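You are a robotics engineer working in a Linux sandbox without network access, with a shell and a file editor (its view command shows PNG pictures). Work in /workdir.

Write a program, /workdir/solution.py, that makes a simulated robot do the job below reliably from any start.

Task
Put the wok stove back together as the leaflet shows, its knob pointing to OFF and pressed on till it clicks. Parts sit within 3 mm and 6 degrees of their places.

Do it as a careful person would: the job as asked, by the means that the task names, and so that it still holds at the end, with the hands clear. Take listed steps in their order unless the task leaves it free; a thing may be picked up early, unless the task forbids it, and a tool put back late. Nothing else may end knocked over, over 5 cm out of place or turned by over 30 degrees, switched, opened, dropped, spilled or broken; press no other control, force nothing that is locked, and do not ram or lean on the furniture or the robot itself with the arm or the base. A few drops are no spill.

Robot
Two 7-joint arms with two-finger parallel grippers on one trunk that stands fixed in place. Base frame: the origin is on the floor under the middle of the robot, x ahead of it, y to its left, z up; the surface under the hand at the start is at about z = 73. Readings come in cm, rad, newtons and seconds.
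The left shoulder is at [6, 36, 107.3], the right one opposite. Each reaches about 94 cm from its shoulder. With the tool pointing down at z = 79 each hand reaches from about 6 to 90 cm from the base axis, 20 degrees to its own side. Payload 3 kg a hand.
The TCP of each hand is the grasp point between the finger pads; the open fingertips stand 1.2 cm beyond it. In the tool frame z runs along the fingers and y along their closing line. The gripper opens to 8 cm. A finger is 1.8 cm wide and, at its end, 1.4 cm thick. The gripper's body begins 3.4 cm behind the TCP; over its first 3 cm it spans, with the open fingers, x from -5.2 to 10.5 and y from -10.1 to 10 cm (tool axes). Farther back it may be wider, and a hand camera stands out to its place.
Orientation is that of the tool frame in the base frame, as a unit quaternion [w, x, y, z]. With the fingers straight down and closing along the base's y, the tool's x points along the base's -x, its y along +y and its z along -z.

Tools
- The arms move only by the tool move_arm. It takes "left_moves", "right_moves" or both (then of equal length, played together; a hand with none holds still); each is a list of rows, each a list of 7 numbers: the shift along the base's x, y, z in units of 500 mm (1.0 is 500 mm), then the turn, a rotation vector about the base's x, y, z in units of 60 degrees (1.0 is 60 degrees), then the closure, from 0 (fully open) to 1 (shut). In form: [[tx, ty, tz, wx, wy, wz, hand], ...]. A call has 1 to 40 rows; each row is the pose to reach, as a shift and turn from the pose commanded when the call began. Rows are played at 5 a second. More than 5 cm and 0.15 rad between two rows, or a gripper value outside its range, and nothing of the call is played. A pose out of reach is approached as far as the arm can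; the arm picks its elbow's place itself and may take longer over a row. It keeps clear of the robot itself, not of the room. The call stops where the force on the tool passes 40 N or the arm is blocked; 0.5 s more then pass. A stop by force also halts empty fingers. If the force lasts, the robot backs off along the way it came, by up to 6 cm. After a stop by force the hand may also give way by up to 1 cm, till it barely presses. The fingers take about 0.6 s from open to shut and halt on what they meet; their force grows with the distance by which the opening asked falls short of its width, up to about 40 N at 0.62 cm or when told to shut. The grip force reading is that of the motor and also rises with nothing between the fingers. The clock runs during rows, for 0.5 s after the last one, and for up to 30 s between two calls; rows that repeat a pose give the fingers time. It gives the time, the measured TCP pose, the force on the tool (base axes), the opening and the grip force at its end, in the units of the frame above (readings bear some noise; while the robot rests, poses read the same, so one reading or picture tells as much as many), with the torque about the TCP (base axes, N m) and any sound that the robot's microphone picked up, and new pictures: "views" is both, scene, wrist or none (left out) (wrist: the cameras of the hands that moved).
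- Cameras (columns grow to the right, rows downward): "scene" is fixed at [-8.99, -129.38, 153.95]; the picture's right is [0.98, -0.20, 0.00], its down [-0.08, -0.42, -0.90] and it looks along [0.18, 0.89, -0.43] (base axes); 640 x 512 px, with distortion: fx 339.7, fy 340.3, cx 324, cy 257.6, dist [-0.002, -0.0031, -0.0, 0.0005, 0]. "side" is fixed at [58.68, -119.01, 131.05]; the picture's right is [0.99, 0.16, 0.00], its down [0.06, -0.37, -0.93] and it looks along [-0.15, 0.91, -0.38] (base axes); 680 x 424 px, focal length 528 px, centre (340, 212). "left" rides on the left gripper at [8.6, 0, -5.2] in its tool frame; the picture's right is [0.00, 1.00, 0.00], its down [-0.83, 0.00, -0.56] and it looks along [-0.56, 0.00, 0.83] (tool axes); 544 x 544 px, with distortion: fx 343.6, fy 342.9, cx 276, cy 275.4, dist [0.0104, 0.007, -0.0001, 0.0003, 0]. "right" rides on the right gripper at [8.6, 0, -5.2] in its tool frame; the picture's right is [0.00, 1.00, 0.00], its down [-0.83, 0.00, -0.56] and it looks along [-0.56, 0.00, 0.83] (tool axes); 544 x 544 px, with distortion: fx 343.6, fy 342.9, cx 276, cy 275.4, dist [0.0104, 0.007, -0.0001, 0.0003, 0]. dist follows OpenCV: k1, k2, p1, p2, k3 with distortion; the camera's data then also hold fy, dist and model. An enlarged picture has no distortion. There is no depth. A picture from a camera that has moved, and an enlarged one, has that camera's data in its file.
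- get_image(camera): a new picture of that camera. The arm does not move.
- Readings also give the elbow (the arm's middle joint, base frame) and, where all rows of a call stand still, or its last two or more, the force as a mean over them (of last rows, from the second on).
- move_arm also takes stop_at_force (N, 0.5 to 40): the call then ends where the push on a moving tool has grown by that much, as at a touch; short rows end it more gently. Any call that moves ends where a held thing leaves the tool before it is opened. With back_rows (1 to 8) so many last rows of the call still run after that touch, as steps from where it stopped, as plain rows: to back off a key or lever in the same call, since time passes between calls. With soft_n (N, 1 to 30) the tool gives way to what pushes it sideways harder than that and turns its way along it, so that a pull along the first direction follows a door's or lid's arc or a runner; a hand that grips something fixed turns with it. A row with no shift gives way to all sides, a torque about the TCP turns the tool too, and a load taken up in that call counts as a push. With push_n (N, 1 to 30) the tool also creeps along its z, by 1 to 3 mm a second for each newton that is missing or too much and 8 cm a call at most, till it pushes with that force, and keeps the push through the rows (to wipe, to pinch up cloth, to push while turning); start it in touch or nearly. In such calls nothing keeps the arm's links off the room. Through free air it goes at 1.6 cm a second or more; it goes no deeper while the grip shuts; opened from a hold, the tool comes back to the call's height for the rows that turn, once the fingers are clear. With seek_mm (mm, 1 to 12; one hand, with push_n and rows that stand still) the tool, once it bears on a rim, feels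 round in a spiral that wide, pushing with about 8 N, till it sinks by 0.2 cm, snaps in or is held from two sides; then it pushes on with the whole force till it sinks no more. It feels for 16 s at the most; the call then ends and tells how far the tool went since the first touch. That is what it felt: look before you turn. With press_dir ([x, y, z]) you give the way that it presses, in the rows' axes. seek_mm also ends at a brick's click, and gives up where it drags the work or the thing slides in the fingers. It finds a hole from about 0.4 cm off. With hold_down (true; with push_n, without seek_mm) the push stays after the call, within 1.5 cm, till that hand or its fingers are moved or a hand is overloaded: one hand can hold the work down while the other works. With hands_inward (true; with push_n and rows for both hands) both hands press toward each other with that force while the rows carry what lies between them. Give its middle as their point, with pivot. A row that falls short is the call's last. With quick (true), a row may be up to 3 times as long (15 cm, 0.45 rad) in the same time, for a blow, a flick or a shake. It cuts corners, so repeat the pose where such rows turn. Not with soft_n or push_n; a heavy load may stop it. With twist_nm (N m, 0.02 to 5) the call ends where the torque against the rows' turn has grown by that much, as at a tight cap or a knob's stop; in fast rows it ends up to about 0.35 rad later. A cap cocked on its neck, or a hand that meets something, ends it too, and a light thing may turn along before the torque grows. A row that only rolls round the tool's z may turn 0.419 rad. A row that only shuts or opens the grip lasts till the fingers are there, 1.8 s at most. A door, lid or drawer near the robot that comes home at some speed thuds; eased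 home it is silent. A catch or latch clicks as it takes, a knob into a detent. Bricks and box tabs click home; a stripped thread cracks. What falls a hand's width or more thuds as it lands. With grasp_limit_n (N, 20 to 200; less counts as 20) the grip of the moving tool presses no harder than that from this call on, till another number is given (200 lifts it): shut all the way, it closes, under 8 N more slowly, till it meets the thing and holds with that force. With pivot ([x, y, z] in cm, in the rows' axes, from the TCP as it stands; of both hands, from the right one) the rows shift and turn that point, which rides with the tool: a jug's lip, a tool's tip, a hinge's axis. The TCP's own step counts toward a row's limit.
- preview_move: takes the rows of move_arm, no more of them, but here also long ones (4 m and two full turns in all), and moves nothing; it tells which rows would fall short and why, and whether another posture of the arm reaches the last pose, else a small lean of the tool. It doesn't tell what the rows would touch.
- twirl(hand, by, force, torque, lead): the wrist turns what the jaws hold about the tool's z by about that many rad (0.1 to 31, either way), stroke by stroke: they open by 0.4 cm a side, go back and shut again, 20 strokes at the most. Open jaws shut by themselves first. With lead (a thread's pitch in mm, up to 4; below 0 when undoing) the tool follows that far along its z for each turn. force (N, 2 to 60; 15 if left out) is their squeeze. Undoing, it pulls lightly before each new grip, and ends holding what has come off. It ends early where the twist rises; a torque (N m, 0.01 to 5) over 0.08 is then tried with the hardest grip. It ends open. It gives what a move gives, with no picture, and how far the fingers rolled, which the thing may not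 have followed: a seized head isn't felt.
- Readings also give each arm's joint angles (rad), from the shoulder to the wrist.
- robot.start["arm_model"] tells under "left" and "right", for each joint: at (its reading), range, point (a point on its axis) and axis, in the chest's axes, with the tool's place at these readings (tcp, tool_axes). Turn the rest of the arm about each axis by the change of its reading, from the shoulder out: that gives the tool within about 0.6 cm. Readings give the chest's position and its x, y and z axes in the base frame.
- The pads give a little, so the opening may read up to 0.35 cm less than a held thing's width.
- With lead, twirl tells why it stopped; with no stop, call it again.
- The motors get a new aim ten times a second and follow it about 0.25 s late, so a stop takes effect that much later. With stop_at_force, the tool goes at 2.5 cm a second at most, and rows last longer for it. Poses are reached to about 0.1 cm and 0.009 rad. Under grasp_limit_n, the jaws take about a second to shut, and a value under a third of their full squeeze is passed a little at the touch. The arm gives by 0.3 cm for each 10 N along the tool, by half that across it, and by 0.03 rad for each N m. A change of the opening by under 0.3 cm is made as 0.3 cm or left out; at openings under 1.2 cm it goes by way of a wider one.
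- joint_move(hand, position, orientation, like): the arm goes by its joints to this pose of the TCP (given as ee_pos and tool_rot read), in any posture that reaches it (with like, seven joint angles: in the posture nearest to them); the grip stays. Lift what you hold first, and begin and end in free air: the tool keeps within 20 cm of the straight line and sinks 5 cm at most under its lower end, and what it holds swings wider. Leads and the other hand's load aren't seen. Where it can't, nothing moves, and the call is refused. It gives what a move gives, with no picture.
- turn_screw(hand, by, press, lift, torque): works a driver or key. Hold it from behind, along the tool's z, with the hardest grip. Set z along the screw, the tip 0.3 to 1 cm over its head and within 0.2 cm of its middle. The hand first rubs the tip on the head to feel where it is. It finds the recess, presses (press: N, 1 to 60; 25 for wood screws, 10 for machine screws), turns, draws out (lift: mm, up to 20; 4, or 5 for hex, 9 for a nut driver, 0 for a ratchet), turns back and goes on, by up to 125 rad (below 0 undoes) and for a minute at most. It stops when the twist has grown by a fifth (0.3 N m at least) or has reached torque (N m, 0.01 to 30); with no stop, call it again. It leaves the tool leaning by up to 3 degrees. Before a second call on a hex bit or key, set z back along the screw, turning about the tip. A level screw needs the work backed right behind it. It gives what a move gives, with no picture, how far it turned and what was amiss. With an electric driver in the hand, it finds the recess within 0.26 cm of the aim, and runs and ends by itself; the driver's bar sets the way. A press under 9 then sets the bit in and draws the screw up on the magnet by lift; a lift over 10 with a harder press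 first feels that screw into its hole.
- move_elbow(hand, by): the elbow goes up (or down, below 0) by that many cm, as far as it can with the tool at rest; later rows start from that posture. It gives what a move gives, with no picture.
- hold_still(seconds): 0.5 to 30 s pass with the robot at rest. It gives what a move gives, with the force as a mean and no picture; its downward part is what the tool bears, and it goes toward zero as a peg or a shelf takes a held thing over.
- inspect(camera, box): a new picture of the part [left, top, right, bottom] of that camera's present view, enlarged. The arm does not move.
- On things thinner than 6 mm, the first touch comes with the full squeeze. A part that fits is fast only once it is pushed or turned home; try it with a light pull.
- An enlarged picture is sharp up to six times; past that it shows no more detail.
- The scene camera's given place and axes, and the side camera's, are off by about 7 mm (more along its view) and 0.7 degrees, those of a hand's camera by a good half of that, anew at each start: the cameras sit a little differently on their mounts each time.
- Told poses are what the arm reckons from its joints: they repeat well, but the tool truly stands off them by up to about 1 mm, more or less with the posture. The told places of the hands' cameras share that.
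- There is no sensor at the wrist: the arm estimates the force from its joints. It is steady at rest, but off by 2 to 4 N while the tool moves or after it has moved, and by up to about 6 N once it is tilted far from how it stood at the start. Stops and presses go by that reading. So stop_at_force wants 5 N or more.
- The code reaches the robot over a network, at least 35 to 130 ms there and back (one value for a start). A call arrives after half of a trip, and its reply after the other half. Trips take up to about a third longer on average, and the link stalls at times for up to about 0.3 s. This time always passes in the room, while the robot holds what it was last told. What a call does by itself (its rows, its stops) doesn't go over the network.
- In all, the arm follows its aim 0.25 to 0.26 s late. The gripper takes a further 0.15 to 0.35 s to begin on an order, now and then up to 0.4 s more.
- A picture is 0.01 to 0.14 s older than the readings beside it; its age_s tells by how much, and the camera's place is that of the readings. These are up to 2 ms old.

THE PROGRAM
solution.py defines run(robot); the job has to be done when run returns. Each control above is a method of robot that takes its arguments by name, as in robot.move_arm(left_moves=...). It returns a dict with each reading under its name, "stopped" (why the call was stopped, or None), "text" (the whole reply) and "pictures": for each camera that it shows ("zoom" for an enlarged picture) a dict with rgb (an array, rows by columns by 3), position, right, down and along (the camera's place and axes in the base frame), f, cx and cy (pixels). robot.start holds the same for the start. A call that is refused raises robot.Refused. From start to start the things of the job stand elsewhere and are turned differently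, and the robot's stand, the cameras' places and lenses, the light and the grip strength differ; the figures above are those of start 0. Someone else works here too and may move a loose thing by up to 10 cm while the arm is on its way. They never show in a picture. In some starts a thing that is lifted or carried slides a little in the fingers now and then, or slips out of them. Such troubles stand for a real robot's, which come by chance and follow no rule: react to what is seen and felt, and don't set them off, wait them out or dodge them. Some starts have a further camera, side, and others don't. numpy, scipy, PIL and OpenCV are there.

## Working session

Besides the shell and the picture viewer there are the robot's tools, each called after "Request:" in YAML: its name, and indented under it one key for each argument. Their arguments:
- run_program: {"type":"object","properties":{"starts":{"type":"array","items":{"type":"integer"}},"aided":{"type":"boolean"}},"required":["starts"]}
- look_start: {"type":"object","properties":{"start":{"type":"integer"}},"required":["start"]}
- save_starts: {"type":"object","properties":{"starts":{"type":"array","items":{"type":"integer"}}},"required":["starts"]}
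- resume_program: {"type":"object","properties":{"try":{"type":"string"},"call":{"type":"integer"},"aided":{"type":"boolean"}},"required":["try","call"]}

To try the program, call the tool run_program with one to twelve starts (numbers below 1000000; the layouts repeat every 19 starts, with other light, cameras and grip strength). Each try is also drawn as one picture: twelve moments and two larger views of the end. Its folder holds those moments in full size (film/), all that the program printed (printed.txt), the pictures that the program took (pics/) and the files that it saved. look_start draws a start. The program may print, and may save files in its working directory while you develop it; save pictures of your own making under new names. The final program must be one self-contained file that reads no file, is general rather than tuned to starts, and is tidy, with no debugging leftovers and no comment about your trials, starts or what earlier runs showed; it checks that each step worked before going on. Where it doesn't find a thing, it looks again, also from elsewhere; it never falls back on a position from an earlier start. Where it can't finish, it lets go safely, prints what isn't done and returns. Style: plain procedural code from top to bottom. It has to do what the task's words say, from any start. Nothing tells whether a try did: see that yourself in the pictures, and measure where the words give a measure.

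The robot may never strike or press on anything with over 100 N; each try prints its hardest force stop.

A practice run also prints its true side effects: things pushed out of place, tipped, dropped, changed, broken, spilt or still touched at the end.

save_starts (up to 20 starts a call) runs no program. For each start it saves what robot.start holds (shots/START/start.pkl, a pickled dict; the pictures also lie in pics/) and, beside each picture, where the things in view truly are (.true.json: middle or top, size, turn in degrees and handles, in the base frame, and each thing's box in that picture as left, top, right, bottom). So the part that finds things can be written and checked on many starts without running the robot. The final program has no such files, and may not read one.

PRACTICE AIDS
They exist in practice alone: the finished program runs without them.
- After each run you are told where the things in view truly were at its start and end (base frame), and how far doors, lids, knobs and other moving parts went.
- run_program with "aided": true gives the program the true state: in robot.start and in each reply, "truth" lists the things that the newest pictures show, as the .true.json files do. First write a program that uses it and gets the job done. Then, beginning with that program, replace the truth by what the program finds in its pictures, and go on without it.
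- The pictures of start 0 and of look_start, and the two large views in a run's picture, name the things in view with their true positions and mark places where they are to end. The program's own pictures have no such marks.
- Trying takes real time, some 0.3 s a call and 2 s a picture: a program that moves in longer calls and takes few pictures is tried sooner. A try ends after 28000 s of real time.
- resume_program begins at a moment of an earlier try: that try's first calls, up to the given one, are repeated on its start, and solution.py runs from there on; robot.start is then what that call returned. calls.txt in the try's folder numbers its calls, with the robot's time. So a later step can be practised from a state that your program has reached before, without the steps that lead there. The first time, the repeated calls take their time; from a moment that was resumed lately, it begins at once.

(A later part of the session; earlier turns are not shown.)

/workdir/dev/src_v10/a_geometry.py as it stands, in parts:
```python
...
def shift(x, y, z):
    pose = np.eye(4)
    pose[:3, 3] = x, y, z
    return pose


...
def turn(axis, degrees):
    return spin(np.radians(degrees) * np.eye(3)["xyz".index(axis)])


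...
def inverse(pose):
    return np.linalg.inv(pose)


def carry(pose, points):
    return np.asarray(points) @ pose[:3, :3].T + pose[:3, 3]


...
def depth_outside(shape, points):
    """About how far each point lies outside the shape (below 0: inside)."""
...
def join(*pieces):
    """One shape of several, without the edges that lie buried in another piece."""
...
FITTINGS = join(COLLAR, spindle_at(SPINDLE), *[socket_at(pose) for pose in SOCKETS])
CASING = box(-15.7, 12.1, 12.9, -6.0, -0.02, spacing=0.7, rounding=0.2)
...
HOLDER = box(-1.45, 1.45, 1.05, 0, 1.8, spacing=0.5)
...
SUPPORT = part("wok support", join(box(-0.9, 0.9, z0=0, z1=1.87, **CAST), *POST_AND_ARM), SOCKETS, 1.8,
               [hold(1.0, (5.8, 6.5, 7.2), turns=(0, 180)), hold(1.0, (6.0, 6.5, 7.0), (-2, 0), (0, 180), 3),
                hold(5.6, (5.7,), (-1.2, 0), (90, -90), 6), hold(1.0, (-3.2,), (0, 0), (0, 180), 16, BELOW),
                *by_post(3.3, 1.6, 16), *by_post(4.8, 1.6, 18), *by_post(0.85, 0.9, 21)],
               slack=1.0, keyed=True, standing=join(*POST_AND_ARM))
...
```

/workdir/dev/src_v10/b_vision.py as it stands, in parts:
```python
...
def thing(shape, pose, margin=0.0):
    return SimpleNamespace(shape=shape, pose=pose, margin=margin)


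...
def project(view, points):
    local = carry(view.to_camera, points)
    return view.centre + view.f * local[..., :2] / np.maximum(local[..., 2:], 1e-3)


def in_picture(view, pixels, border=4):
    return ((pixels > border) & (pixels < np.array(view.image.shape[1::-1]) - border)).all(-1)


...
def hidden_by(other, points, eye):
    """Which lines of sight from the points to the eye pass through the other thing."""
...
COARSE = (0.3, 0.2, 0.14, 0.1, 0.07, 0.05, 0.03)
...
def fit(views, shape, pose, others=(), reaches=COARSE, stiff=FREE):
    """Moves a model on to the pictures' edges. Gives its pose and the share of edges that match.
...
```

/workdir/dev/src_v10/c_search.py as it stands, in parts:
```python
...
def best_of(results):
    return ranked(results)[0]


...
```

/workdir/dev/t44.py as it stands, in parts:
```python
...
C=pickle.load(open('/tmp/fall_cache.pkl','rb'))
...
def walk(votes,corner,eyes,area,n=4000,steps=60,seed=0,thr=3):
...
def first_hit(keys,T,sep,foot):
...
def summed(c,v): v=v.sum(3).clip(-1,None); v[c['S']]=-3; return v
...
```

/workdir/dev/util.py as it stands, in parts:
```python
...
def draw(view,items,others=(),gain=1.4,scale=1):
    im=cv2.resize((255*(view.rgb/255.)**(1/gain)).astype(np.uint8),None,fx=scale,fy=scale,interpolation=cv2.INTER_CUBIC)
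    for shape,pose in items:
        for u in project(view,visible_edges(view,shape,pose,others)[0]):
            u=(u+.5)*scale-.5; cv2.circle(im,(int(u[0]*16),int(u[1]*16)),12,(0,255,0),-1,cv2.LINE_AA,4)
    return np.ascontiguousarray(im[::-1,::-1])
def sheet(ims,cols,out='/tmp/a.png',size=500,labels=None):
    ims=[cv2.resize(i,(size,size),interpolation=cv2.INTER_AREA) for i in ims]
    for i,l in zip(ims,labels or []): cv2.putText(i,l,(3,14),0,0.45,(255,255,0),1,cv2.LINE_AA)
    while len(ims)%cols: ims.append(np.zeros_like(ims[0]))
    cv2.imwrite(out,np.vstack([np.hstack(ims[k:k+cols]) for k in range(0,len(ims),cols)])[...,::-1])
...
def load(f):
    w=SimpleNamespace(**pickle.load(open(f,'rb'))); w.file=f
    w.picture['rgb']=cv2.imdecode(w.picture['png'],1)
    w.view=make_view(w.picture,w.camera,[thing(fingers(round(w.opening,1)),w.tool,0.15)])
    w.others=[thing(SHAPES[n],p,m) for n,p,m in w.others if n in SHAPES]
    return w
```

Request:
run_program:
  starts: [109,110,115,119,126,128]

```text
start 109: the program ran to its end; ended at 1015 s after 563 calls; force stops 0; side effects: none; picture: runs/057_start109/film.png
truly, at the start (base frame, cm): drip pan middle [76.8, 33.9, 75.0], turned -122.0 degrees; burner base middle [77.8, -22.5, 76.5], turned -90.0 degrees; flame ring middle [77.8, -35.5, 74.9], turned -90.0 degrees; ring cap middle [63.8, -35.5, 74.9], turned -90.0 degrees; burner crown middle [66.3, -22.5, 75.5], turned -90.0 degrees; centre cap middle [49.0, -6.6, 74.0], turned -88.0 degrees; wok support middle [58.6, 34.0, 78.8], turned 0.0 degrees; wok support middle [58.6, 28.5, 78.8], turned 0.0 degrees; wok support middle [58.6, 23.0, 78.8], turned 0.0 degrees; wok support middle [58.6, 17.5, 78.8], turned 0.0 degrees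; gas knob middle [46.6, -28.6, 74.2], turned 144.0 degrees; wok stove middle [67.9, -2.0, 78.6], turned -90.0 degrees; blue draining board middle [67.3, -2.0, 74.5], turned -90.0 degrees
truly, at the end (base frame, cm): drip pan middle [69.1, -1.9, 82.0], turned -124.0 degrees; burner base middle [69.1, -2.0, 83.6], turned -90.0 degrees; flame ring middle [69.0, -1.9, 84.3], turned -91.0 degrees; ring cap middle [69.0, -1.9, 85.0], turned -92.0 degrees; burner crown middle [69.1, -2.0, 85.5], turned -90.0 degrees; centre cap middle [69.1, -1.9, 86.9], turned -82.0 degrees; wok support middle [62.7, 4.4, 85.8], turned 135.0 degrees; wok support middle [62.7, -8.3, 85.8], turned -135.0 degrees; wok support middle [75.5, 4.5, 85.8], turned 45.0 degrees; wok support middle [75.5, -8.3, 85.8], turned -45.0 degrees; gas knob middle [56.1, -2.0, 82.5], turned -90.0 degrees

start 110: the program ran to its end; ended at 1359 s after 685 calls; force stops 0; side effects: none; picture: runs/057_start110/film.png
truly, at the start (base frame, cm): drip pan middle [85.2, 23.5, 74.9], turned -159.0 degrees; burner base middle [77.8, -22.5, 76.5], turned -90.0 degrees; flame ring middle [76.3, -37.4, 74.9], turned 150.0 degrees; ring cap middle [60.2, -43.2, 74.6], turned -26.0 degrees; burner crown middle [68.1, -20.7, 75.5], turned -179.0 degrees; centre cap middle [48.8, 6.8, 74.0], turned 43.0 degrees; wok support middle [58.6, 34.0, 78.8], turned 0.0 degrees; wok support middle [58.6, 28.5, 78.8], turned 0.0 degrees; wok support middle [58.6, 23.0, 78.8], turned 0.0 degrees; wok support middle [58.6, 17.5, 78.8], turned 0.0 degrees; gas knob middle [54.3, -26.6, 75.4], turned -81.0 degrees; wok stove middle [67.9, -2.0, 78.6], turned -90.0 degrees; blue draining board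 middle [67.3, -2.0, 74.5], turned -90.0 degrees
truly, at the end (base frame, cm): drip pan middle [69.1, -2.0, 82.0], turned -155.0 degrees; burner base middle [69.1, -2.0, 83.6], turned -90.0 degrees; flame ring middle [69.1, -1.9, 84.3], turned 147.0 degrees; ring cap middle [69.1, -1.9, 85.0], turned -27.0 degrees; burner crown middle [69.2, -2.0, 85.5], turned -179.0 degrees; centre cap middle [69.1, -2.0, 86.9], turned 43.0 degrees; wok support middle [75.5, 4.5, 85.8], turned 45.0 degrees; wok support middle [62.7, -8.4, 85.8], turned -135.0 degrees; wok support middle [62.8, 4.4, 85.8], turned 135.0 degrees; wok support middle [75.4, -8.3, 85.8], turned -45.0 degrees; gas knob middle [56.1, -2.0, 82.5], turned -89.0 degrees

start 115: the program ran to its end; ended at 1140 s after 480 calls; force stops 0; side effects: none; picture: runs/057_start115/film.png
truly, at the start (base frame, cm): drip pan middle [79.8, 38.3, 75.0], turned -118.0 degrees; burner base middle [82.8, -17.5, 76.5], turned -90.0 degrees; flame ring middle [82.8, -30.5, 74.9], turned -90.0 degrees; ring cap middle [68.8, -30.5, 74.9], turned -90.0 degrees; burner crown middle [71.3, -17.5, 75.5], turned -90.0 degrees; centre cap middle [52.3, 2.2, 73.8], turned 167.0 degrees; wok support middle [63.6, 39.0, 78.8], turned 0.0 degrees; wok support middle [63.6, 33.5, 78.8], turned 0.0 degrees; wok support middle [63.6, 28.0, 78.8], turned 0.0 degrees; wok support middle [63.6, 22.5, 78.8], turned 0.0 degrees; gas knob middle [59.2, -33.0, 75.4], turned 15.0 degrees; wok stove middle [72.9, 3.0, 78.6], turned -90.0 degrees; blue draining board middle [72.3, 3.0, 74.5], turned -90.0 degrees
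truly, at the end (base frame, cm): drip pan middle [74.1, 3.0, 82.0], turned -123.0 degrees; burner base middle [74.1, 3.0, 83.6], turned -90.0 degrees; flame ring middle [74.0, 3.1, 84.3], turned -90.0 degrees; ring cap middle [74.0, 3.1, 85.0], turned -90.0 degrees; burner crown middle [74.1, 3.1, 85.5], turned -90.0 degrees; centre cap middle [74.1, 3.1, 86.9], turned 168.0 degrees; wok support middle [80.5, 9.4, 85.8], turned 45.0 degrees; wok support middle [70.4, 21.9, 74.7], turned -59.0 degrees; wok support middle [80.4, -3.3, 85.8], turned -45.0 degrees; wok support middle [62.3, 18.6, 75.9], turned -34.0 degrees; gas knob middle [59.2, -33.0, 75.4], turned 15.0 degrees
Not done: the wok support could not be brought into its seat. Still to go on: wok support, wok support, gas knob.

start 119: the program ran to its end; ended at 1357 s after 600 calls; force stops 1, the hardest at 40 N; side effects: none; picture: runs/057_start119/film.png
truly, at the start (base frame, cm): drip pan middle [82.8, 34.3, 75.0], turned -15.0 degrees; burner base middle [87.8, -17.5, 76.5], turned -90.0 degrees; flame ring middle [87.8, -30.5, 74.9], turned -90.0 degrees; ring cap middle [71.7, -38.0, 74.6], turned -89.0 degrees; burner crown middle [78.4, -14.8, 75.5], turned 88.0 degrees; centre cap middle [58.9, 5.4, 74.0], turned -60.0 degrees; wok support middle [68.6, 39.0, 78.8], turned 0.0 degrees; wok support middle [68.6, 33.5, 78.8], turned 0.0 degrees; wok support middle [68.6, 28.0, 78.8], turned 0.0 degrees; wok support middle [68.6, 22.5, 78.8], turned 0.0 degrees; gas knob middle [62.4, -25.2, 75.4], turned 91.0 degrees; wok stove middle [77.9, 3.0, 78.6], turned -90.0 degrees; blue draining board middle [77.3, 3.0, 74.5], turned -90.0 degrees
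truly, at the end (base frame, cm): drip pan middle [79.1, 2.9, 82.0], turned -40.0 degrees; burner base middle [79.1, 3.0, 83.6], turned -90.0 degrees; flame ring middle [79.2, 3.0, 84.3], turned -60.0 degrees; ring cap middle [79.2, 3.0, 85.0], turned -75.0 degrees; burner crown middle [79.0, 3.0, 85.5], turned 29.0 degrees; centre cap middle [79.1, 3.0, 86.9], turned -58.0 degrees; wok support middle [85.5, 9.4, 85.8], turned 45.0 degrees; wok support middle [72.8, -3.3, 85.8], turned -135.0 degrees; wok support middle [83.7, 18.9, 77.0], turned -177.0 degrees; wok support middle [85.4, -3.4, 85.8], turned -43.0 degrees; gas knob middle [62.4, -25.2, 75.4], turned 91.0 degrees
Not done: the wok support could not be brought into its seat. Still to go on: wok support, gas knob.

start 126: the program ran to its end; ended at 1222 s after 543 calls; force stops 0; side effects: none; picture: runs/057_start126/film.png
truly, at the start (base frame, cm): drip pan middle [84.0, 24.2, 75.0], turned 45.0 degrees; burner base middle [77.8, -22.5, 76.5], turned -90.0 degrees; flame ring middle [77.8, -35.5, 74.9], turned -90.0 degrees; ring cap middle [62.3, -43.9, 74.5], turned -77.0 degrees; burner crown middle [66.3, -22.5, 75.5], turned -90.0 degrees; centre cap middle [49.1, -24.7, 74.0], turned -151.0 degrees; wok support middle [58.6, 34.0, 78.8], turned 0.0 degrees; wok support middle [58.6, 28.5, 78.8], turned 0.0 degrees; wok support middle [58.6, 23.0, 78.8], turned 0.0 degrees; wok support middle [58.6, 17.5, 78.8], turned 0.0 degrees; gas knob middle [59.0, -32.8, 75.4], turned 43.0 degrees; wok stove middle [67.9, -2.0, 78.6], turned -90.0 degrees; blue draining board middle [67.3, -2.0, 74.5], turned -90.0 degrees
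truly, at the end (base frame, cm): drip pan middle [69.1, -2.0, 82.0], turned 49.0 degrees; burner base middle [69.1, -2.0, 83.6], turned -90.0 degrees; flame ring middle [69.1, -2.0, 84.3], turned -91.0 degrees; ring cap middle [69.0, -2.1, 85.0], turned -77.0 degrees; burner crown middle [69.1, -2.0, 85.5], turned -90.0 degrees; centre cap middle [69.1, -2.0, 86.9], turned -165.0 degrees; wok support middle [76.6, 15.5, 74.7], turned -103.0 degrees; wok support middle [75.5, 4.3, 85.8], turned 45.0 degrees; wok support middle [62.7, -8.3, 85.8], turned -134.0 degrees; wok support middle [75.4, -8.3, 85.8], turned -45.0 degrees; gas knob middle [59.0, -32.8, 75.4], turned 43.0 degrees
Not done: the wok support could not be brought into its seat. Still to go on: wok support, gas knob.

start 128: the program ran to its end; ended at 1403 s after 561 calls; force stops 0; side effects: none; picture: runs/057_start128/film.png
truly, at the start (base frame, cm): drip pan middle [76.8, 33.9, 75.0], turned -122.0 degrees; burner base middle [77.8, -22.5, 76.5], turned -90.0 degrees; flame ring middle [77.8, -35.5, 74.9], turned -90.0 degrees; ring cap middle [63.8, -35.5, 74.9], turned -90.0 degrees; burner crown middle [66.3, -22.5, 75.5], turned -90.0 degrees; centre cap middle [49.0, -6.6, 74.0], turned -88.0 degrees; wok support middle [58.6, 34.0, 78.8], turned 0.0 degrees; wok support middle [58.6, 28.5, 78.8], turned 0.0 degrees; wok support middle [58.6, 23.0, 78.8], turned 0.0 degrees; wok support middle [58.6, 17.5, 78.8], turned 0.0 degrees; gas knob middle [46.6, -28.6, 74.2], turned 144.0 degrees; wok stove middle [67.9, -2.0, 78.6], turned -90.0 degrees; stove leaflet middle [94.3, -32.0, 86.3], turned -90.0 degrees; blue draining board middle [67.3, -2.0,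 74.5], turned -90.0 degrees
truly, at the end (base frame, cm): drip pan middle [69.1, -2.0, 82.0], turned -124.0 degrees; burner base middle [69.2, -2.0, 83.6], turned -90.0 degrees; flame ring middle [69.1, -2.0, 84.3], turned -90.0 degrees; ring cap middle [69.1, -2.0, 85.0], turned -90.0 degrees; burner crown middle [69.1, -2.0, 85.5], turned -90.0 degrees; centre cap middle [69.2, -2.0, 86.9], turned -88.0 degrees; wok support middle [63.0, 6.9, 83.0], turned 3.0 degrees; wok support middle [58.6, 28.5, 78.8], turned 0.0 degrees; wok support middle [75.5, -8.3, 85.8], turned -47.0 degrees; wok support middle [58.6, 17.5, 78.8], turned 0.0 degrees; gas knob middle [46.6, -28.6, 74.2], turned 144.0 degrees
truly, parts that move: door lever turns from 0 (shut) to 40 (open) degrees: -0 at the start, -0 to -0 on the way, -0 at the end
Not done: the wok support was not found. Still to go on: wok support, wok support, wok support, gas knob.
```

```bash
cd /workdir/runs; for s in 109 110 115 119 126 128; do echo == $s; awk '/SEATED centre cap/{f=1} f' 057_start$s/log.txt | cut -c1-120 | grep -E "DROPPED|rummage|hand_over|PICK|SEATED wok|BEGIN [^c]|STOP" | awk '{k=$3$4$5; if(k==p && n++>1) next; if(k!=p) n=0; p=k; print}' | head -42; done
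```

```text
== 109
[283 450s] PICKED wok support 1.0
[285 455s] DROPPED on purpose wok support [71.38 -5.48 97.72]
[294 472s] END rummage wok support [71.38 -5.48] [63.81  1.59 84.7 ] t103.9 h-49.1 16s
[305 515s] PICKED wok support 2.47
[305 515s] BEGIN hand_over right
[320 549s] END hand_over left
[320 549s] BEGIN set_aside
[355 623s] PICKED wok support 1.0
[375 651s] SEATED wok support [-0.04  0.03 -0.  ] t0.0 h-0.0
[387 675s] PICKED wok support 1.0
[389 680s] DROPPED on purpose wok support [74.32  7.27 92.68]
[398 697s] END rummage wok support [74.32  7.27] [72.28  9.45 81.21] t0.2 h38.8 17s
[408 731s] PICKED wok support 1.0
[427 755s] SEATED wok support [0.02 0.02 0.  ] t0.0 h-0.4
[438 775s] PICKED wok support 1.0
[441 782s] DROPPED on purpose wok support [59.87  0.18 92.35]
[451 802s] END rummage wok support [59.87  0.18] [59.53  6.5  81.21] t0.4 h-81.5 19s
[461 839s] PICKED wok support 1.0
[480 864s] SEATED wok support [-0.06 -0.01 -0.  ] t0.0 h0.0
[491 884s] PICKED wok support 1.0
[510 912s] SEATED wok support [ 0.09  0.04 -0.  ] t0.0 h-0.2
[522 948s] PICKED gas knob 3.67
[550 989s] BEGIN nudge
== 110
[276 452s] PICKED wok support 1.0
[278 457s] DROPPED on purpose wok support [69.84 -2.6  97.74]
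[287 474s] END rummage wok support [69.84 -2.6 ] None 18s
[328 592s] END rummage wok support [69.84 -2.6 ] [64.72  7.08 83.43] t89.1 h-19.0 19s
[339 637s] PICKED wok support 1.73
[339 637s] BEGIN hand_over right
[355 671s] END hand_over left
[355 671s] BEGIN set_aside
[388 734s] PICKED wok support 1.0
[408 765s] SEATED wok support [-0.03 -0.03  0.  ] t0.0 h-0.1
[420 789s] PICKED wok support 1.0
[422 793s] DROPPED on purpose wok support [70.1  11.74 91.12]
[431 810s] END rummage wok support [70.1  11.74] [64.1  19.39 74.66] t90.5 h21.7 18s
[431 810s] BEGIN make_room
[441 847s] PICKED wok support 1.0
[461 874s] SEATED wok support [ 0.04  0.02 -0.  ] t0.0 h0.3
[461 874s] BEGIN make_room
[472 896s] PICKED wok support 1.0
[474 901s] DROPPED on purpose wok support [59.78 13.42 92.07]
[484 920s] END rummage wok support [59.78 13.42] [58.54 19.3  78.01] t113.4 h30.7 17s
[496 966s] PICK FAILED wok support None
[499 975s] PICK FAILED wok support None
[507 992s] END rummage wok support [58.58 19.23] [60.82 19.95 77.84] t110.9 h2.7 18s
[517 1033s] PICKED wok support 1.76
[517 1033s] BEGIN hand_over left
[532 1063s] END hand_over right
[554 1099s] SEATED wok support [-0.05  0.05  0.  ] t0.0 h-0.5
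[567 1130s] PICKED wok support 2.46
[567 1130s] BEGIN hand_over left
[573 1148s] END hand_over left
[573 1148s] BEGIN set_aside
[573 1148s] BEGIN stand_on_board
[573 1148s] BEGIN hand_over left
[580 1167s] END hand_over left
[580 1167s] BEGIN stand_on_board
[580 1167s] BEGIN stand_on_board
[583 1181s] STOP stopped in row 19 (left hand): the force on the tool changed by as much as was asked; the commanded pos
[607 1232s] PICKED wok support 2.46
[607 1232s] BEGIN hand_over left
[623 1263s] END hand_over right
[645 1297s] SEATED wok support [-0.06 -0.01  0.  ] t0.0 h0.1
[656 1320s] PICKED gas knob 3.81
== 115
[284 463s] PICKED wok support 1.0
[286 468s] DROPPED on purpose wok support [70.32 18.18 97.94]
[295 486s] END rummage wok support [70.32 18.18] [74.95 23.17 74.59] t89.1 h-59.1 18s
[295 486s] BEGIN make_room
[306 528s] PICKED wok support 1.0
[326 556s] SEATED wok support [-0.07 -0.01 -0.  ] t0.0 h-0.4
[326 556s] BEGIN make_room
[336 577s] PICKED wok support 1.0
[338 581s] DROPPED on purpose wok support [73.   16.52 91.47]
[347 598s] END rummage wok support [73.   16.52] [66.88 19.49 75.11] t67.2 h-34.2 18s
[347 598s] BEGIN make_room
[357 638s] PICKED wok support 1.0
[376 664s] SEATED wok support [0.02 0.05 0.  ] t0.0 h-0.3
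[376 664s] BEGIN make_room
[385 687s] END rummage wok support [74.95 23.17] [74.97 23.16 74.58] t88.9 h-59.2 18s
[385 687s] BEGIN make_room
[394 729s] END rummage wok support [74.97 23.16] [74.93 23.17 74.66] t90.1 h-59.0 17s
[394 729s] BEGIN make_room
[403 770s] END rummage wok support [74.93 23.17] [74.97 23.17 74.51] t88.7 h-59.3 19s
[403 770s] BEGIN make_room
[412 812s] END rummage wok support [74.97 23.17] [74.94 23.16 74.59] t89.4 h-59.1 17s
[412 812s] BEGIN make_room
[421 853s] END rummage wok support [74.94 23.16] [74.94 23.16 74.56] t88.6 h-59.2 19s
[421 853s] BEGIN make_room
[430 896s] END rummage wok support [74.94 23.16] [74.96 23.16 74.52] t88.8 h-59.3 18s
[430 896s] BEGIN make_room
[439 937s] END rummage wok support [74.96 23.16] [74.97 23.16 74.5 ] t88.7 h-59.3 19s
[439 937s] BEGIN make_room
[448 981s] END rummage wok support [74.97 23.16] [74.92 23.16 74.66] t89.7 h-59.1 18s
[448 981s] BEGIN make_room
[457 1022s] END rummage wok support [74.92 23.16] [74.95 23.18 74.5 ] t88.5 h-59.1 20s
[457 1022s] BEGIN make_room
[467 1067s] END rummage wok support [74.95 23.18] [74.88 23.16 74.72] t91.9 h-58.4 19s
[467 1067s] BEGIN make_room
[476 1110s] END rummage wok support [74.88 23.16] [74.94 23.15 74.57] t88.8 h-59.3 16s
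[476 1110s] BEGIN make_room
== 119
[290 490s] PICKED wok support 0.96
[292 495s] DROPPED on purpose wok support [76.04  7.24 98.82]
[301 512s] END rummage wok support [76.04  7.24] [74.38  9.74 84.38] t107.0 h-66.7 18s
[314 563s] PICKED wok support 2.42
[314 563s] BEGIN hand_over right
[331 601s] END hand_over left
[331 601s] BEGIN set_aside
[369 684s] PICKED wok support 0.96
[384 703s] STOP stopped in row 9 (left hand): the force on the tool changed by as much as was asked; the commanded pose 
[390 728s] SEATED wok support [-0.09 -0.01 -0.  ] t0.0 h2.2
[402 754s] PICKED wok support 1.01
[404 758s] DROPPED on purpose wok support [81.58 15.02 91.97]
[414 778s] END rummage wok support [81.58 15.02] [79.2  17.82 75.83] t89.4 h21.0 17s
[414 778s] BEGIN make_room
[425 818s] PICKED wok support 5.57
[445 845s] SEATED wok support [0.02 0.09 0.  ] t0.0 h-0.8
[445 845s] BEGIN make_room
[455 863s] PICKED wok support 1.01
[457 867s] DROPPED on purpose wok support [69.79 23.95 92.05]
[466 885s] END rummage wok support [69.79 23.95] [69.68 29.67 74.27] t0.4 h-12.7 15s
[477 920s] PICKED wok support 1.01
[497 947s] SEATED wok support [-0.06 -0.01  0.  ] t0.0 h-0.2
[497 947s] BEGIN make_room
[506 967s] END rummage wok support [79.2  17.82] [79.19 17.79 75.85] t89.0 h6.6 15s
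[506 967s] BEGIN make_room
[515 1002s] END rummage wok support [79.19 17.79] [79.21 17.8  75.83] t89.4 h14.9 18s
[515 1002s] BEGIN make_room
[524 1040s] END rummage wok support [79.21 17.8 ] [79.2  17.81 75.85] t89.5 h-3.6 17s
[524 1040s] BEGIN make_room
[533 1077s] END rummage wok support [79.2  17.81] [79.19 17.82 75.88] t89.9 h-24.2 16s
[533 1077s] BEGIN make_room
[542 1112s] END rummage wok support [79.19 17.82] [79.21 17.81 75.85] t89.6 h9.7 14s
[542 1112s] BEGIN make_room
[551 1147s] END rummage wok support [79.21 17.81] [79.22 17.8  75.8 ] t89.5 h7.0 16s
[551 1147s] BEGIN make_room
[560 1183s] END rummage wok support [79.22 17.8 ] [79.21 17.81 75.82] t89.5 h-2.3 18s
[560 1183s] BEGIN make_room
[569 1221s] END rummage wok support [79.21 17.81] [79.22 17.83 75.84] t89.6 h2.2 18s
[569 1221s] BEGIN make_room
[578 1260s] END rummage wok support [79.22 17.83] [79.2  17.81 75.81] t89.5 h6.1 17s
[578 1260s] BEGIN make_room
[587 1297s] END rummage wok support [79.2  17.81] [79.21 17.79 75.84] t89.6 h-1.5 16s
== 126
[276 454s] PICKED wok support 1.0
[278 458s] DROPPED on purpose wok support [62.5  11.71 97.84]
[288 481s] END rummage wok support [62.5  11.71] [59.93 17.43 74.38] t8.9 h-0.4 18s
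[301 528s] PICKED wok support 1.0
[321 556s] SEATED wok support [-0.    0.03 -0.  ] t0.0 h0.1
[333 580s] PICKED wok support 1.0
[335 585s] DROPPED on purpose wok support [72.21 10.95 93.84]
[344 602s] END rummage wok support [72.21 10.95] [71.84 15.23 74.88] t91.1 h-102.6 18s
[344 602s] BEGIN make_room
[354 639s] PICKED wok support 1.0
[379 672s] SEATED wok support [ 0.   -0.04  0.  ] t0.0 h0.2
[379 672s] BEGIN make_room
[390 694s] PICKED wok support 1.0
[392 699s] DROPPED on purpose wok support [59.89  3.81 92.35]
[402 719s] END rummage wok support [59.89  3.81] [59.89  7.67 81.29] t0.4 h-67.6 19s
[413 757s] PICKED wok support 1.0
[440 791s] SEATED wok support [ 0.07 -0.02  0.  ] t0.0 h0.6
[440 791s] BEGIN make_room
[449 811s] END rummage wok support [71.84 15.23] [71.83 15.2  74.91] t91.3 h-102.7 17s
[449 811s] BEGIN make_room
[458 850s] END rummage wok support [71.83 15.2 ] [71.83 15.21 74.96] t91.4 h-102.8 18s
[458 850s] BEGIN make_room
[467 888s] END rummage wok support [71.83 15.21] [71.86 15.22 74.89] t91.5 h-102.8 16s
[467 888s] BEGIN make_room
[476 925s] END rummage wok support [71.86 15.22] [71.85 15.21 74.94] t91.4 h-102.8 19s
[476 925s] BEGIN make_room
[485 964s] END rummage wok support [71.85 15.21] [71.85 15.21 74.92] t91.4 h-102.8 17s
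[485 964s] BEGIN make_room
[494 1002s] END rummage wok support [71.85 15.21] [71.83 15.2  74.92] t91.3 h-102.8 18s
[494 1002s] BEGIN make_room
[503 1042s] END rummage wok support [71.83 15.2 ] [71.84 15.2  74.87] t91.4 h-102.7 18s
[503 1042s] BEGIN make_room
[512 1081s] END rummage wok support [71.84 15.2 ] [71.82 15.2  74.93] t91.6 h-102.7 17s
[512 1081s] BEGIN make_room
[521 1118s] END rummage wok support [71.82 15.2 ] [71.84 15.2  74.95] t91.5 h-102.8 16s
[521 1118s] BEGIN make_room
[530 1154s] END rummage wok support [71.84 15.2 ] [71.84 15.2  74.96] t91.4 h-102.8 17s
[530 1154s] BEGIN make_room
[539 1192s] END rummage wok support [71.84 15.2 ] [71.84 15.2  74.91] t91.3 h-102.8 18s
[539 1192s] BEGIN make_room
== 128
[274 450s] PICKED wok support 1.01
[276 455s] DROPPED on purpose wok support [70.13  1.76 97.98]
[285 473s] END rummage wok support [70.13  1.76] None 15s
[330 605s] END rummage wok support [70.13  1.76] None 17s
[341 646s] END rummage wok support [64 -1] None 20s
[386 824s] PICKED wok support 5.58
[406 852s] SEATED wok support [ 0.01 -0.    0.  ] t0.0 h-2.1
[411 867s] PICK FAILED wok support None
[420 885s] END rummage wok support [59.49 24.37] None 18s
[462 998s] END rummage wok support [59.49 24.37] None 17s
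[471 1034s] END rummage wok support [66 22] None 16s
```

```bash
cd /workdir/runs; awk '/DROPPED on/{f=1} f' 057_start128/log.txt | cut -c1-170 | grep -v "NO \[" | sed -n '20,62p'; echo; grep -n -B12 -A12 "STOP" 057_start119/log.txt | cut -c1-250 | tail -32; grep -n "40\.\|over 40\|passed" 057_start119/calls.txt | head -5
```

```text
[318 578s] missing ['wok support']
[318 578s] survey (72, -45, 60, -15)
[320 582s] missing ['wok support']
[330 605s] END rummage wok support [70.13  1.76] None 17s
[341 646s] END rummage wok support [64 -1] None 20s
[352 690s] END rummage wok support [80 12] None 17s
[363 732s] END rummage wok support [ 80 -12] None 17s
[373 772s] END rummage wok support [66 22] [59.67 22.49 74.02] t3.4 h-1.0 20s
[373 772s] plan wok support left w5.6 cost 7.6 yaw -91 lean 0 [-1.2  0.   6.9] reach 26.2 (0.9s)
[373 772s] plan wok support right w5.6 cost 12.5 yaw 89 lean 10 [-1.2   0.    7.04] reach 3.1 (1.5s)
[379 810s]   measure wok support [0.75] OK [59.61 22.5  74.11] t4.5 h-0.7 moved [-0.06  0.01  0.09] 1.1deg
[379 810s] plan wok support right w5.6 cost 11.6 yaw 89 lean 10 [-1.2   0.    7.04] reach 2.7 (1.6s)
[382 816s]   measure wok support [0.7, 0.7] OK [59.59 22.53 74.2 ] t4.7 h0.6 moved [-0.02  0.03  0.09] 0.2deg
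[386 824s] PICKED wok support 5.58
[390 831s]   measure wok support [0.77] OK [74.97 -6.94 85.11] t5.0 h-46.9 moved [0.53 0.25 0.11] 4.9deg
[391 831s]   stove 0.82 [69.11 -1.92 81.22] t0.0 h-0.1 moved [-0.04  0.07  0.  ]
[394 835s]   measure wok support [0.73] OK [74.31 -7.18 84.13] t0.7 h-42.7 moved [-0.01 -0.01  0.02] 0.4deg
[395 835s]   stove 0.81 [69.13 -1.93 81.22] t0.0 h-0.1 moved [-0.02  0.06  0.  ]
[401 846s] lower short 0.08 off [-0.02  0.    0.08] yaw 44 reach 7.3
[406 852s]   measure wok support [0.69, 0.69] OK [76.34 -9.16 81.22] t0.0 h-47.2 moved [ 0.   -0.01  0.  ] 0.0deg
[406 852s] SEATED wok support [ 0.01 -0.    0.  ] t0.0 h-2.1
[406 852s] plan wok support left w5.6 cost 7.6 yaw -90 lean 10 [-1.2   0.    7.04] reach 26.6 (1.0s)
[406 852s] plan wok support left w5.6 cost 8.4 yaw -90 lean 0 [-1.2  0.   6.9] reach 27.3 (1.1s)
[411 867s] PICK FAILED wok support None
[420 885s] END rummage wok support [59.49 24.37] None 18s
[420 885s] survey (66, 22, 0, -15)
[423 909s] missing ['wok support']
[423 909s] survey (48, 38, 0, -25)
[425 913s] missing ['wok support']
[425 913s] survey (80, 12, -170, -35)
[428 920s] missing ['wok support']
[428 920s] survey (72, 45, -60, -15)
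[431 927s] missing ['wok support']
[431 927s] survey (64, -1, 0, -15)
[435 937s] missing ['wok support']
[435 937s] survey (42, 1, 0, -30)
[440 949s] missing ['wok support']
[440 949s] survey (80, -12, 170, -35)
[445 962s] missing ['wok support']
[445 962s] survey (66, -22, 0, -15)
[448 970s] missing ['wok support']
[448 970s] survey (48, -38, 0, -25)
[450 973s] missing ['wok support']

42-[117 217s]   measure burner base [0.78] OK [ 87.72 -17.7   74.12] t0.0 h1.4 moved [-0.01 -0.01  0.02] 0.1deg
43-[121 224s] PICKED burner base 2.14
44-[124 229s]   measure burner base [0.68] OK [78.95  2.88 84.97] t0.1 h1.5 moved [-0.02  0.07  0.02] 0.1deg
45-[125 229s]   stove 0.86 [79.01  2.81 81.16] t0.0 h0.1 moved [-0.1  -0.18 -0.  ]
46-[128 232s]   measure burner base [0.66] OK [79.06  2.79 83.75] t0.1 h1.5 moved [-0.01 -0.05  0.  ] 0.1deg
47-[129 232s]   stove 0.84 [79.02  2.79 81.16] t0.0 h0.1 moved [-0.09 -0.2  -0.  ]
--
143-[357 656s] SEATED ring cap [ 0.09 -0.    0.01] t0.0 h0.4
144-[357 656s] END check_rings True
145-[357 656s] plan wok support left w1.0 cost 0.0 yaw -0 lean 0 [0. 0. 7.] reach 15.2 (0.0s)
146-[357 656s] plan wok support left w1.0 cost 11.2 yaw -0 lean 30 [-2.    0.    7.99] reach 25.0 (1.7s)
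147-[362 671s]   measure wok support [0.84] OK [69.75 22.28 74.32] t0.2 h-0.3 moved [ 0.01 -0.09  0.14] 0.2deg
148-[362 671s] plan wok support left w1.0 cost 11.2 yaw -0 lean 30 [-2.   -0.    7.99] reach 25.1 (1.8s)
149-[365 677s]   measure wok support [0.86] OK [69.95 22.28 74.38] t1.4 h-0.4 moved [0.19 0.01 0.05] 1.3deg
150-[369 684s] PICKED wok support 0.96
151-[373 691s]   measure wok support [0.84] OK [84.25 -6.29 84.92] t1.3 h-44.7 moved [-0.03 -0.05 -0.06] 1.2deg
152-[374 691s]   stove 0.88 [79.03  2.86 81.33] t0.0 h-0.1 moved [-0.    0.05  0.  ]
153-[377 694s]   measure wok support [0.83] OK [84.19 -6.42 84.14] t0.2 h-45.3 moved [-0.01 -0.03  0.05] 0.1deg
154-[378 694s]   stove 0.92 [79.08  2.82 81.33] t0.0 h-0.1 moved [0.05 0.01 0.  ]
155:[384 703s] STOP stopped in row 9 (left hand): the force on the tool changed by as much as was asked; the commanded pose now lies on the row's line, as far along as the tool got {'left': [-0.8, 0.4, -2.1]}
156-[385 721s] lower short -0.03 off [-0.3   0.07 -0.04] yaw -45 reach 1.6
157-[390 728s]   measure wok support [0.69, 0.69] OK [86.21 -4.34 81.33] t0.0 h-42.8 moved [-0.07  0.06 -0.  ] 0.0deg
158-[390 728s] SEATED wok support [-0.09 -0.01 -0.  ] t0.0 h2.2
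159-[390 728s] plan wok support left w1.0 cost 0.3 yaw 0 lean 0 [-0.  0.  7.] reach 16.2 (0.0s)
160-[390 728s] plan wok support left w1.0 cost 8.5 yaw -180 lean 40 [ 0.  -0.   7.3] reach 25.1 (1.4s)
161-[395 741s]   measure wok support [0.76] OK [69.76 27.88 74.33] t0.0 h-0.1 moved [ 0.04  0.06 -0.  ] 0.0deg
162-[395 741s] plan wok support left w1.0 cost 7.6 yaw -180 lean 40 [0.  0.  7.3] reach 25.0 (1.2s)
163-[398 747s]   measure wok support [0.82] OK [69.77 27.89 74.33] t0.0 h-0.0 moved [ 0.02  0.01 -0.  ] 0.0deg
164-[402 754s] PICKED wok support 1.01
165-[404 758s] DROPPED on purpose wok support [81.58 15.02 91.97]
166-[414 778s] END rummage wok support [81.58 15.02] [79.2  17.82 75.83] t89.4 h21.0 17s
167-[414 778s] plan wok support None
132:132 240.1 s move_arm
265:265 440.1 s move_arm
349:349 640.5 s move_arm
393:393 740.2 s move_arm
441:441 840.1 s move_arm
```

```bash
cd /workdir/dev; cat > /tmp/v.py <<'E'
import sys; sys.path.insert(0,'/workdir/dev')
from util import *
ims=[]
for s,c in (128,(63,6.9,83)),(110,(63,4,83)):
  for f in sorted(glob.glob('/workdir/runs/057_start%d/*wide*'%s))[:4]:
    w=load(f); px=project(w.view,np.array(c,float)).astype(int)
    im=draw(w.view,[],w.others[2:],scale=3,gain=1)[::-1,::-1]; x,y=(3*px).clip(260,3*544-260)
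    ims.append(im[y-260:y+260,x-260:x+260][::-1,::-1].copy())
sheet(ims,4,size=400)
E
python3 /tmp/v.py
```

```text
(no output)
```

View /tmp/a.png

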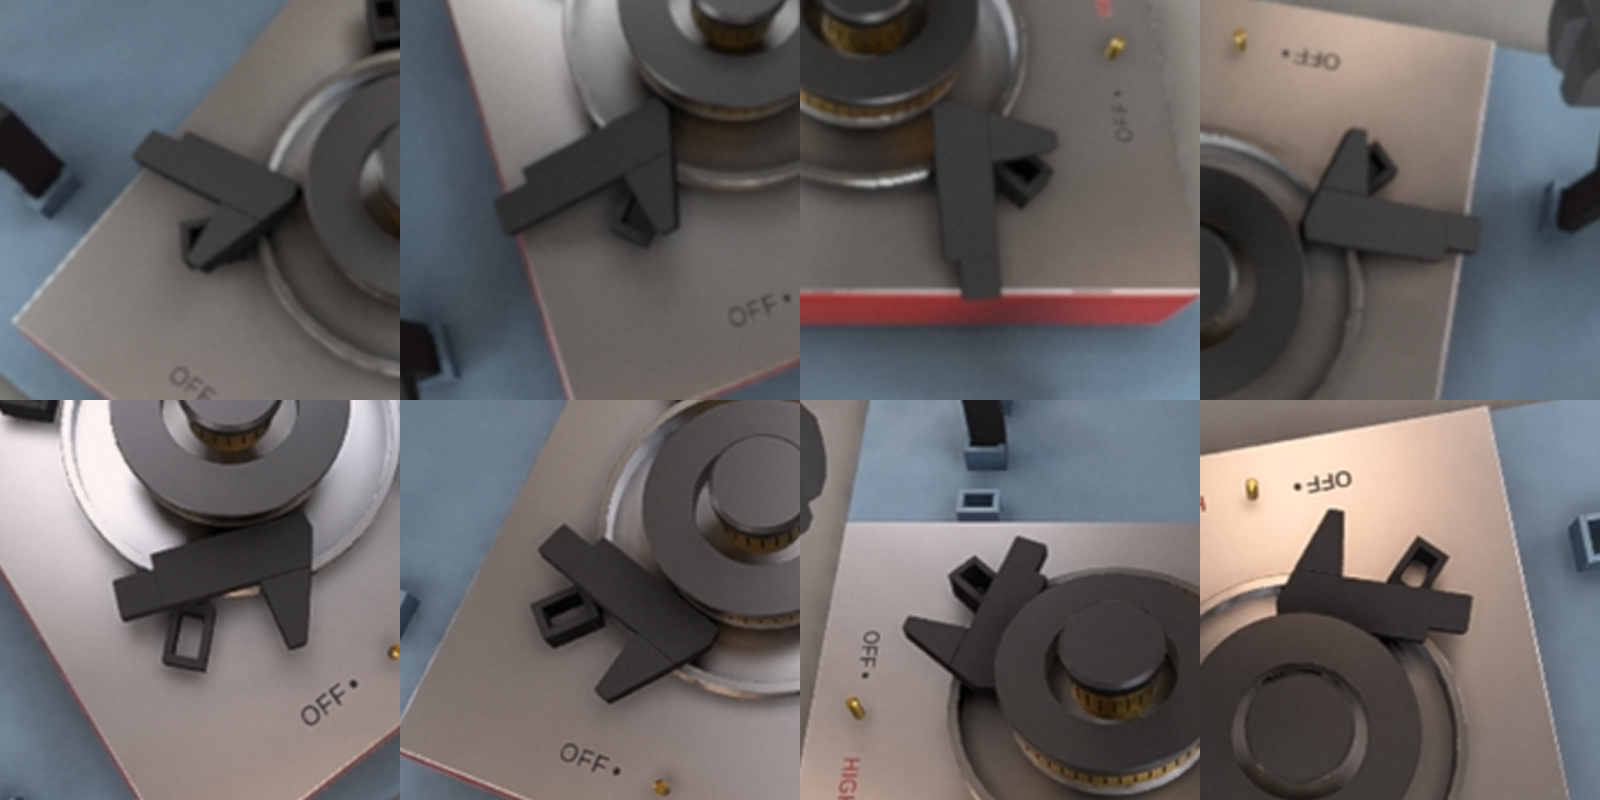

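```bash
cd /workdir/runs; sed -n '48,62p' 057_start119/log.txt | cut -c1-330; cd ../dev; cat > t47.py <<'E'
# add live cases to the cache
from t44 import *
from sim import fake_job
def add(name,fs,c):
    ws=[load(f) for f in fs]; w=ws[0]; views=[x.view for x in ws]; things=[o for o in w.others if o.pose[2,3]>0]
    g=[shift(*c)@turn('z',h)@turn('x',d)@shift(1.2,0,-4.6) for h in range(0,360,12) for d in (90,-90,70,-70,110,-110)]
    T,sc=best_of(fit(views,SUPPORT.shape,p,things[2:],(1,0.7,0.5,0.4)+COARSE) for p in g); print(name,sc,carry(T,[-1.2,0,4.6]))
    x,y=w.station[:2]; corner,size=np.array([x-20,y-20,w.board[2,3]-2]),(80,80,40); cells=corner+0.5*(np.indices(size).reshape(3,-1).T+0.5)
    R=[];H=[];X=[]
    for v in views:
        l=v.image.max(2); eye=v.camera[:3,3]; px=project(v,cells); ok=in_picture(v,px); r=np.ones(len(cells),'f2'); cc,rr=px[ok].round().astype(int).T; r[ok]=l[rr,cc]/np.median(l)
        hid=~ok
        for o in [thing(CASING,w.stove)]+v.in_front+[o for o in things if o.shape is HOLDER]: hid|=hidden_by(o,cells,eye)
        ex=np.zeros(len(cells),bool); d=np.flatnonzero(r<0.8)
        for o in [thing(FITTINGS,w.stove)]+[o for o in things[3:] if o.shape is not HOLDER]: ex[d]|=hidden_by(thing(o.shape,o.pose,0.25),2*cells[d]-eye,eye)
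        R.append(r);H.append(hid);X.append(ex)
    S=np.min([depth_outside(o.shape,carry(inverse(o.pose),cells)) for o in things],0)<0
    C.append(dict(name=name,fs=fs,R=np.stack(R,1).reshape(*size,4),H=np.stack(H,1).reshape(*size,4),X=np.stack(X,1).reshape(*size,4),S=S.reshape(size),T=T,corner=corner,eyes=np.array([v.camera[:3,3] for v in views])))
G=lambda d:sorted(glob.glob('../runs/%s/*wide*'%d))
add((128,'057a'),G('057_start128')[:4],(63,6.9,83)); add((128,'057b'),G('057_start128')[8:12],(63,6.9,83))
add((110,'057a'),G('057_start110')[:4],(63,3,83.3)); add((104,'055'),G('055_start104')[8:12],(62.5,14.4,83))
C[:]=[c for c in C if c['name'][1]!='054/4']
pickle.dump(C,open('/tmp/fall_cache.pkl','wb'))
for c in C:
    idx=tuple(((carry(c['T'],body)-c['corner'])/0.5).astype(int).clip(0,[79,79,39]).T); print(c['name'],np.percentile(c['R'][idx].astype(float),85,axis=0))
E
OMP_NUM_THREADS=1 python3 t47.py
```

```text
[131 239s] lower short -0.03 off [-0.05  0.   -0.03] yaw 46 reach 6.3
[136 245s]   measure burner base [0.73] OK [79.01  2.85 81.22] t0.1 h1.8 moved [0.04 0.03 0.07] 0.1deg
[136 245s] SEATED burner base [-0.01  0.06 -0.04] t0.1 h1.7
[136 245s] plan flame ring right w1.7 cost 1.1 yaw 90 lean 0 [-4.34 -0.    1.92] reach 2.1 (0.0s)
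[136 245s] plan flame ring right w1.7 cost 2.6 yaw 90 lean 0 [-4.34 -0.    1.92] reach 2.1 (0.1s)
[139 251s]   measure flame ring [0.69, 0.69] OK [ 87.82 -30.58  74.14] t0.2 h-0.2 moved [-0.18 -0.05  0.04] 0.2deg
[139 251s] plan flame ring right w1.7 cost 2.1 yaw 90 lean 0 [-4.34  0.    1.92] reach 2.3 (0.1s)
[142 256s]   measure flame ring [0.76] OK [ 87.78 -30.58  74.15] t0.2 h-0.5 moved [-0.03  0.    0.01] 0.1deg
[146 263s] PICKED flame ring 1.66
[150 270s]   measure flame ring [0.72] OK [78.95  2.86 86.12] t0.2 h29.6 moved [-0.01  0.06 -0.02] 0.4deg
[151 270s]   stove 0.80 [79.12  2.96 81.16] t0.0 h0.1 moved [ 0.01 -0.03  0.  ]
[154 273s]   measure flame ring [0.73] OK [79.11  2.95 85.15] t0.4 h29.6 moved [-0.02 -0.01 -0.05] 0.2deg
[155 273s]   stove 0.78 [79.15  2.96 81.16] t0.0 h0.1 moved [ 0.03 -0.03  0.  ]
[161 281s] lower short -0.03 off [ 0.07 -0.02 -0.03] yaw 120 reach 2.2
[166 287s]   measure flame ring [0.77] OK [79.28  2.99 83.52] t0.1 h29.2 moved [0.06 0.   0.08] 0.4deg
(128, '057a') 0.671348507232951 [62.94  6.87 82.98]
(128, '057b') 0.7662527286545693 [63.05  6.85 82.97]
(110, '057a') 0.6795085791200691 [62.12  3.1  83.57]
(104, '055') 0.7882057113911896 [62.65 14.51 83.09]
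(109, 1) [0.56 0.6  0.59 0.64]
(126, 1) [0.62 0.62 0.63 0.6 ]
(126, 2) [0.64 0.62 0.6  0.61]
(126, 3) [0.59 0.57 0.58 0.6 ]
(126, 4) [0.62 0.63 0.61 0.62]
(104, 1) [0.64 0.59 0.62 0.61]
(104, 2) [0.65 0.61 0.63 0.62]
(104, 3) [0.59 0.62 0.6  0.57]
(110, 1) [0.6  0.86 0.61 0.58]
(110, 2) [0.57 0.61 0.61 0.58]
(110, 3) [0.6  0.62 0.62 0.61]
(110, 4) [0.59 0.63 0.65 0.6 ]
(115, 1) [0.61 0.64 0.62 0.59]
(119, 1) [0.56 0.57 0.58 0.61]
(119, 2) [0.71 0.62 0.67 0.65]
(119, 3) [0.59 0.6  0.62 0.6 ]
(128, 1) [0.58 0.6  0.63 0.58]
(128, 2) [0.59 0.62 0.65 0.61]
(128, 3) [0.61 0.62 0.67 0.63]
(128, 4) [0.64 0.64 0.69 0.68]
(104, '054/0') [0.58 0.63 0.62 0.64]
(104, '054/1') [0.58 0.63 0.62 0.64]
(104, '054/2') [0.59 0.63 0.6  0.64]
(104, '054/3') [0.57 0.63 0.62 0.75]
(128, '057a') [0.69 0.67 0.7  0.74]
(128, '057b') [0.67 0.64 0.76 0.72]
(110, '057a') [0.64 0.63 0.68 0.67]
(104, '055') [0.66 0.66 0.62 0.64]
```

```bash
cd /workdir/dev; cat > t45.py <<'E'
from t44 import *
def sx(c,a,b,x):
    v=np.interp(c['R'].astype('f4'),[a,b],[1,-2]); v[(v>0)&c['X']]*=x; v[c['H']]=0; return v
V={'64':(.64,.84,.4),'70':(.70,.86,.4),'74':(.74,.86,.4),'74x0':(.74,.86,0.1),'78':(.78,.9,.2),'60':(.6,.74,.4)}
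for c in C:
    out=[]
    for n,a in V.items():
        keys=walk(summed(c,sx(c,*a)),c['corner'],c['eyes'],0,thr=2,n=5000)
        out.append('%s %3d'%(n,first_hit(keys,c['T'],1.2,0)))
    print('%-16s'%str(c['name']),' | '.join(out),flush=True)
E
OMP_NUM_THREADS=1 python3 t45.py
```

```text
(109, 1)         64  35 | 70  86 | 74 108 | 74x0 200 | 78 230 | 60  46
(126, 1)         64   1 | 70   3 | 74   4 | 74x0   4 | 78   3 | 60   1
(126, 2)         64   6 | 70   2 | 74   6 | 74x0   8 | 78   8 | 60   2
(126, 3)         64   1 | 70 158 | 74 184 | 74x0 145 | 78 320 | 60   1
(126, 4)         64   1 | 70  12 | 74  60 | 74x0   4 | 78 999 | 60   1
(104, 1)         64   1 | 70   2 | 74   6 | 74x0   4 | 78   6 | 60   1
(104, 2)         64   1 | 70   1 | 74   1 | 74x0   2 | 78   1 | 60   1
(104, 3)         64   1 | 70   1 | 74   4 | 74x0   4 | 78  26 | 60   1
(110, 1)         64   1 | 70   2 | 74   1 | 74x0   1 | 78  20 | 60   1
(110, 2)         64   1 | 70   1 | 74   1 | 74x0   2 | 78 286 | 60   1
(110, 3)         64   1 | 70   3 | 74   1 | 74x0   1 | 78  13 | 60   1
(110, 4)         64   1 | 70   3 | 74  10 | 74x0   2 | 78   3 | 60   1
(115, 1)         64   1 | 70   4 | 74   4 | 74x0   4 | 78  14 | 60   1
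(119, 1)         64   1 | 70   1 | 74   2 | 74x0   1 | 78   3 | 60   5
(119, 2)         64   1 | 70   1 | 74   1 | 74x0   1 | 78 999 | 60   1
(119, 3)         64  12 | 70  13 | 74  14 | 74x0  22 | 78  22 | 60   2
(128, 1)         64   1 | 70   1 | 74   3 | 74x0   2 | 78   1 | 60   1
(128, 2)         64   3 | 70   1 | 74   2 | 74x0 122 | 78   2 | 60   1
(128, 3)         64   1 | 70   1 | 74   1 | 74x0   1 | 78   1 | 60   1
(128, 4)         64   1 | 70   1 | 74   1 | 74x0   1 | 78  11 | 60 999
(104, '054/0')   64   1 | 70   3 | 74 256 | 74x0 999 | 78 999 | 60   1
(104, '054/1')   64   1 | 70   4 | 74 172 | 74x0 999 | 78 999 | 60   1
(104, '054/2')   64   1 | 70  13 | 74 214 | 74x0 999 | 78 999 | 60   1
(104, '054/3')   64 999 | 70  79 | 74 999 | 74x0 999 | 78 999 | 60 999
(128, '057a')    64 999 | 70  13 | 74 999 | 74x0 999 | 78 999 | 60 999
(128, '057b')    64 999 | 70 322 | 74 999 | 74x0 999 | 78 999 | 60 999
(110, '057a')    64  15 | 70   7 | 74 104 | 74x0 999 | 78 999 | 60 106
(104, '055')     64  76 | 70 135 | 74 147 | 74x0 330 | 78 365 | 60 331
```

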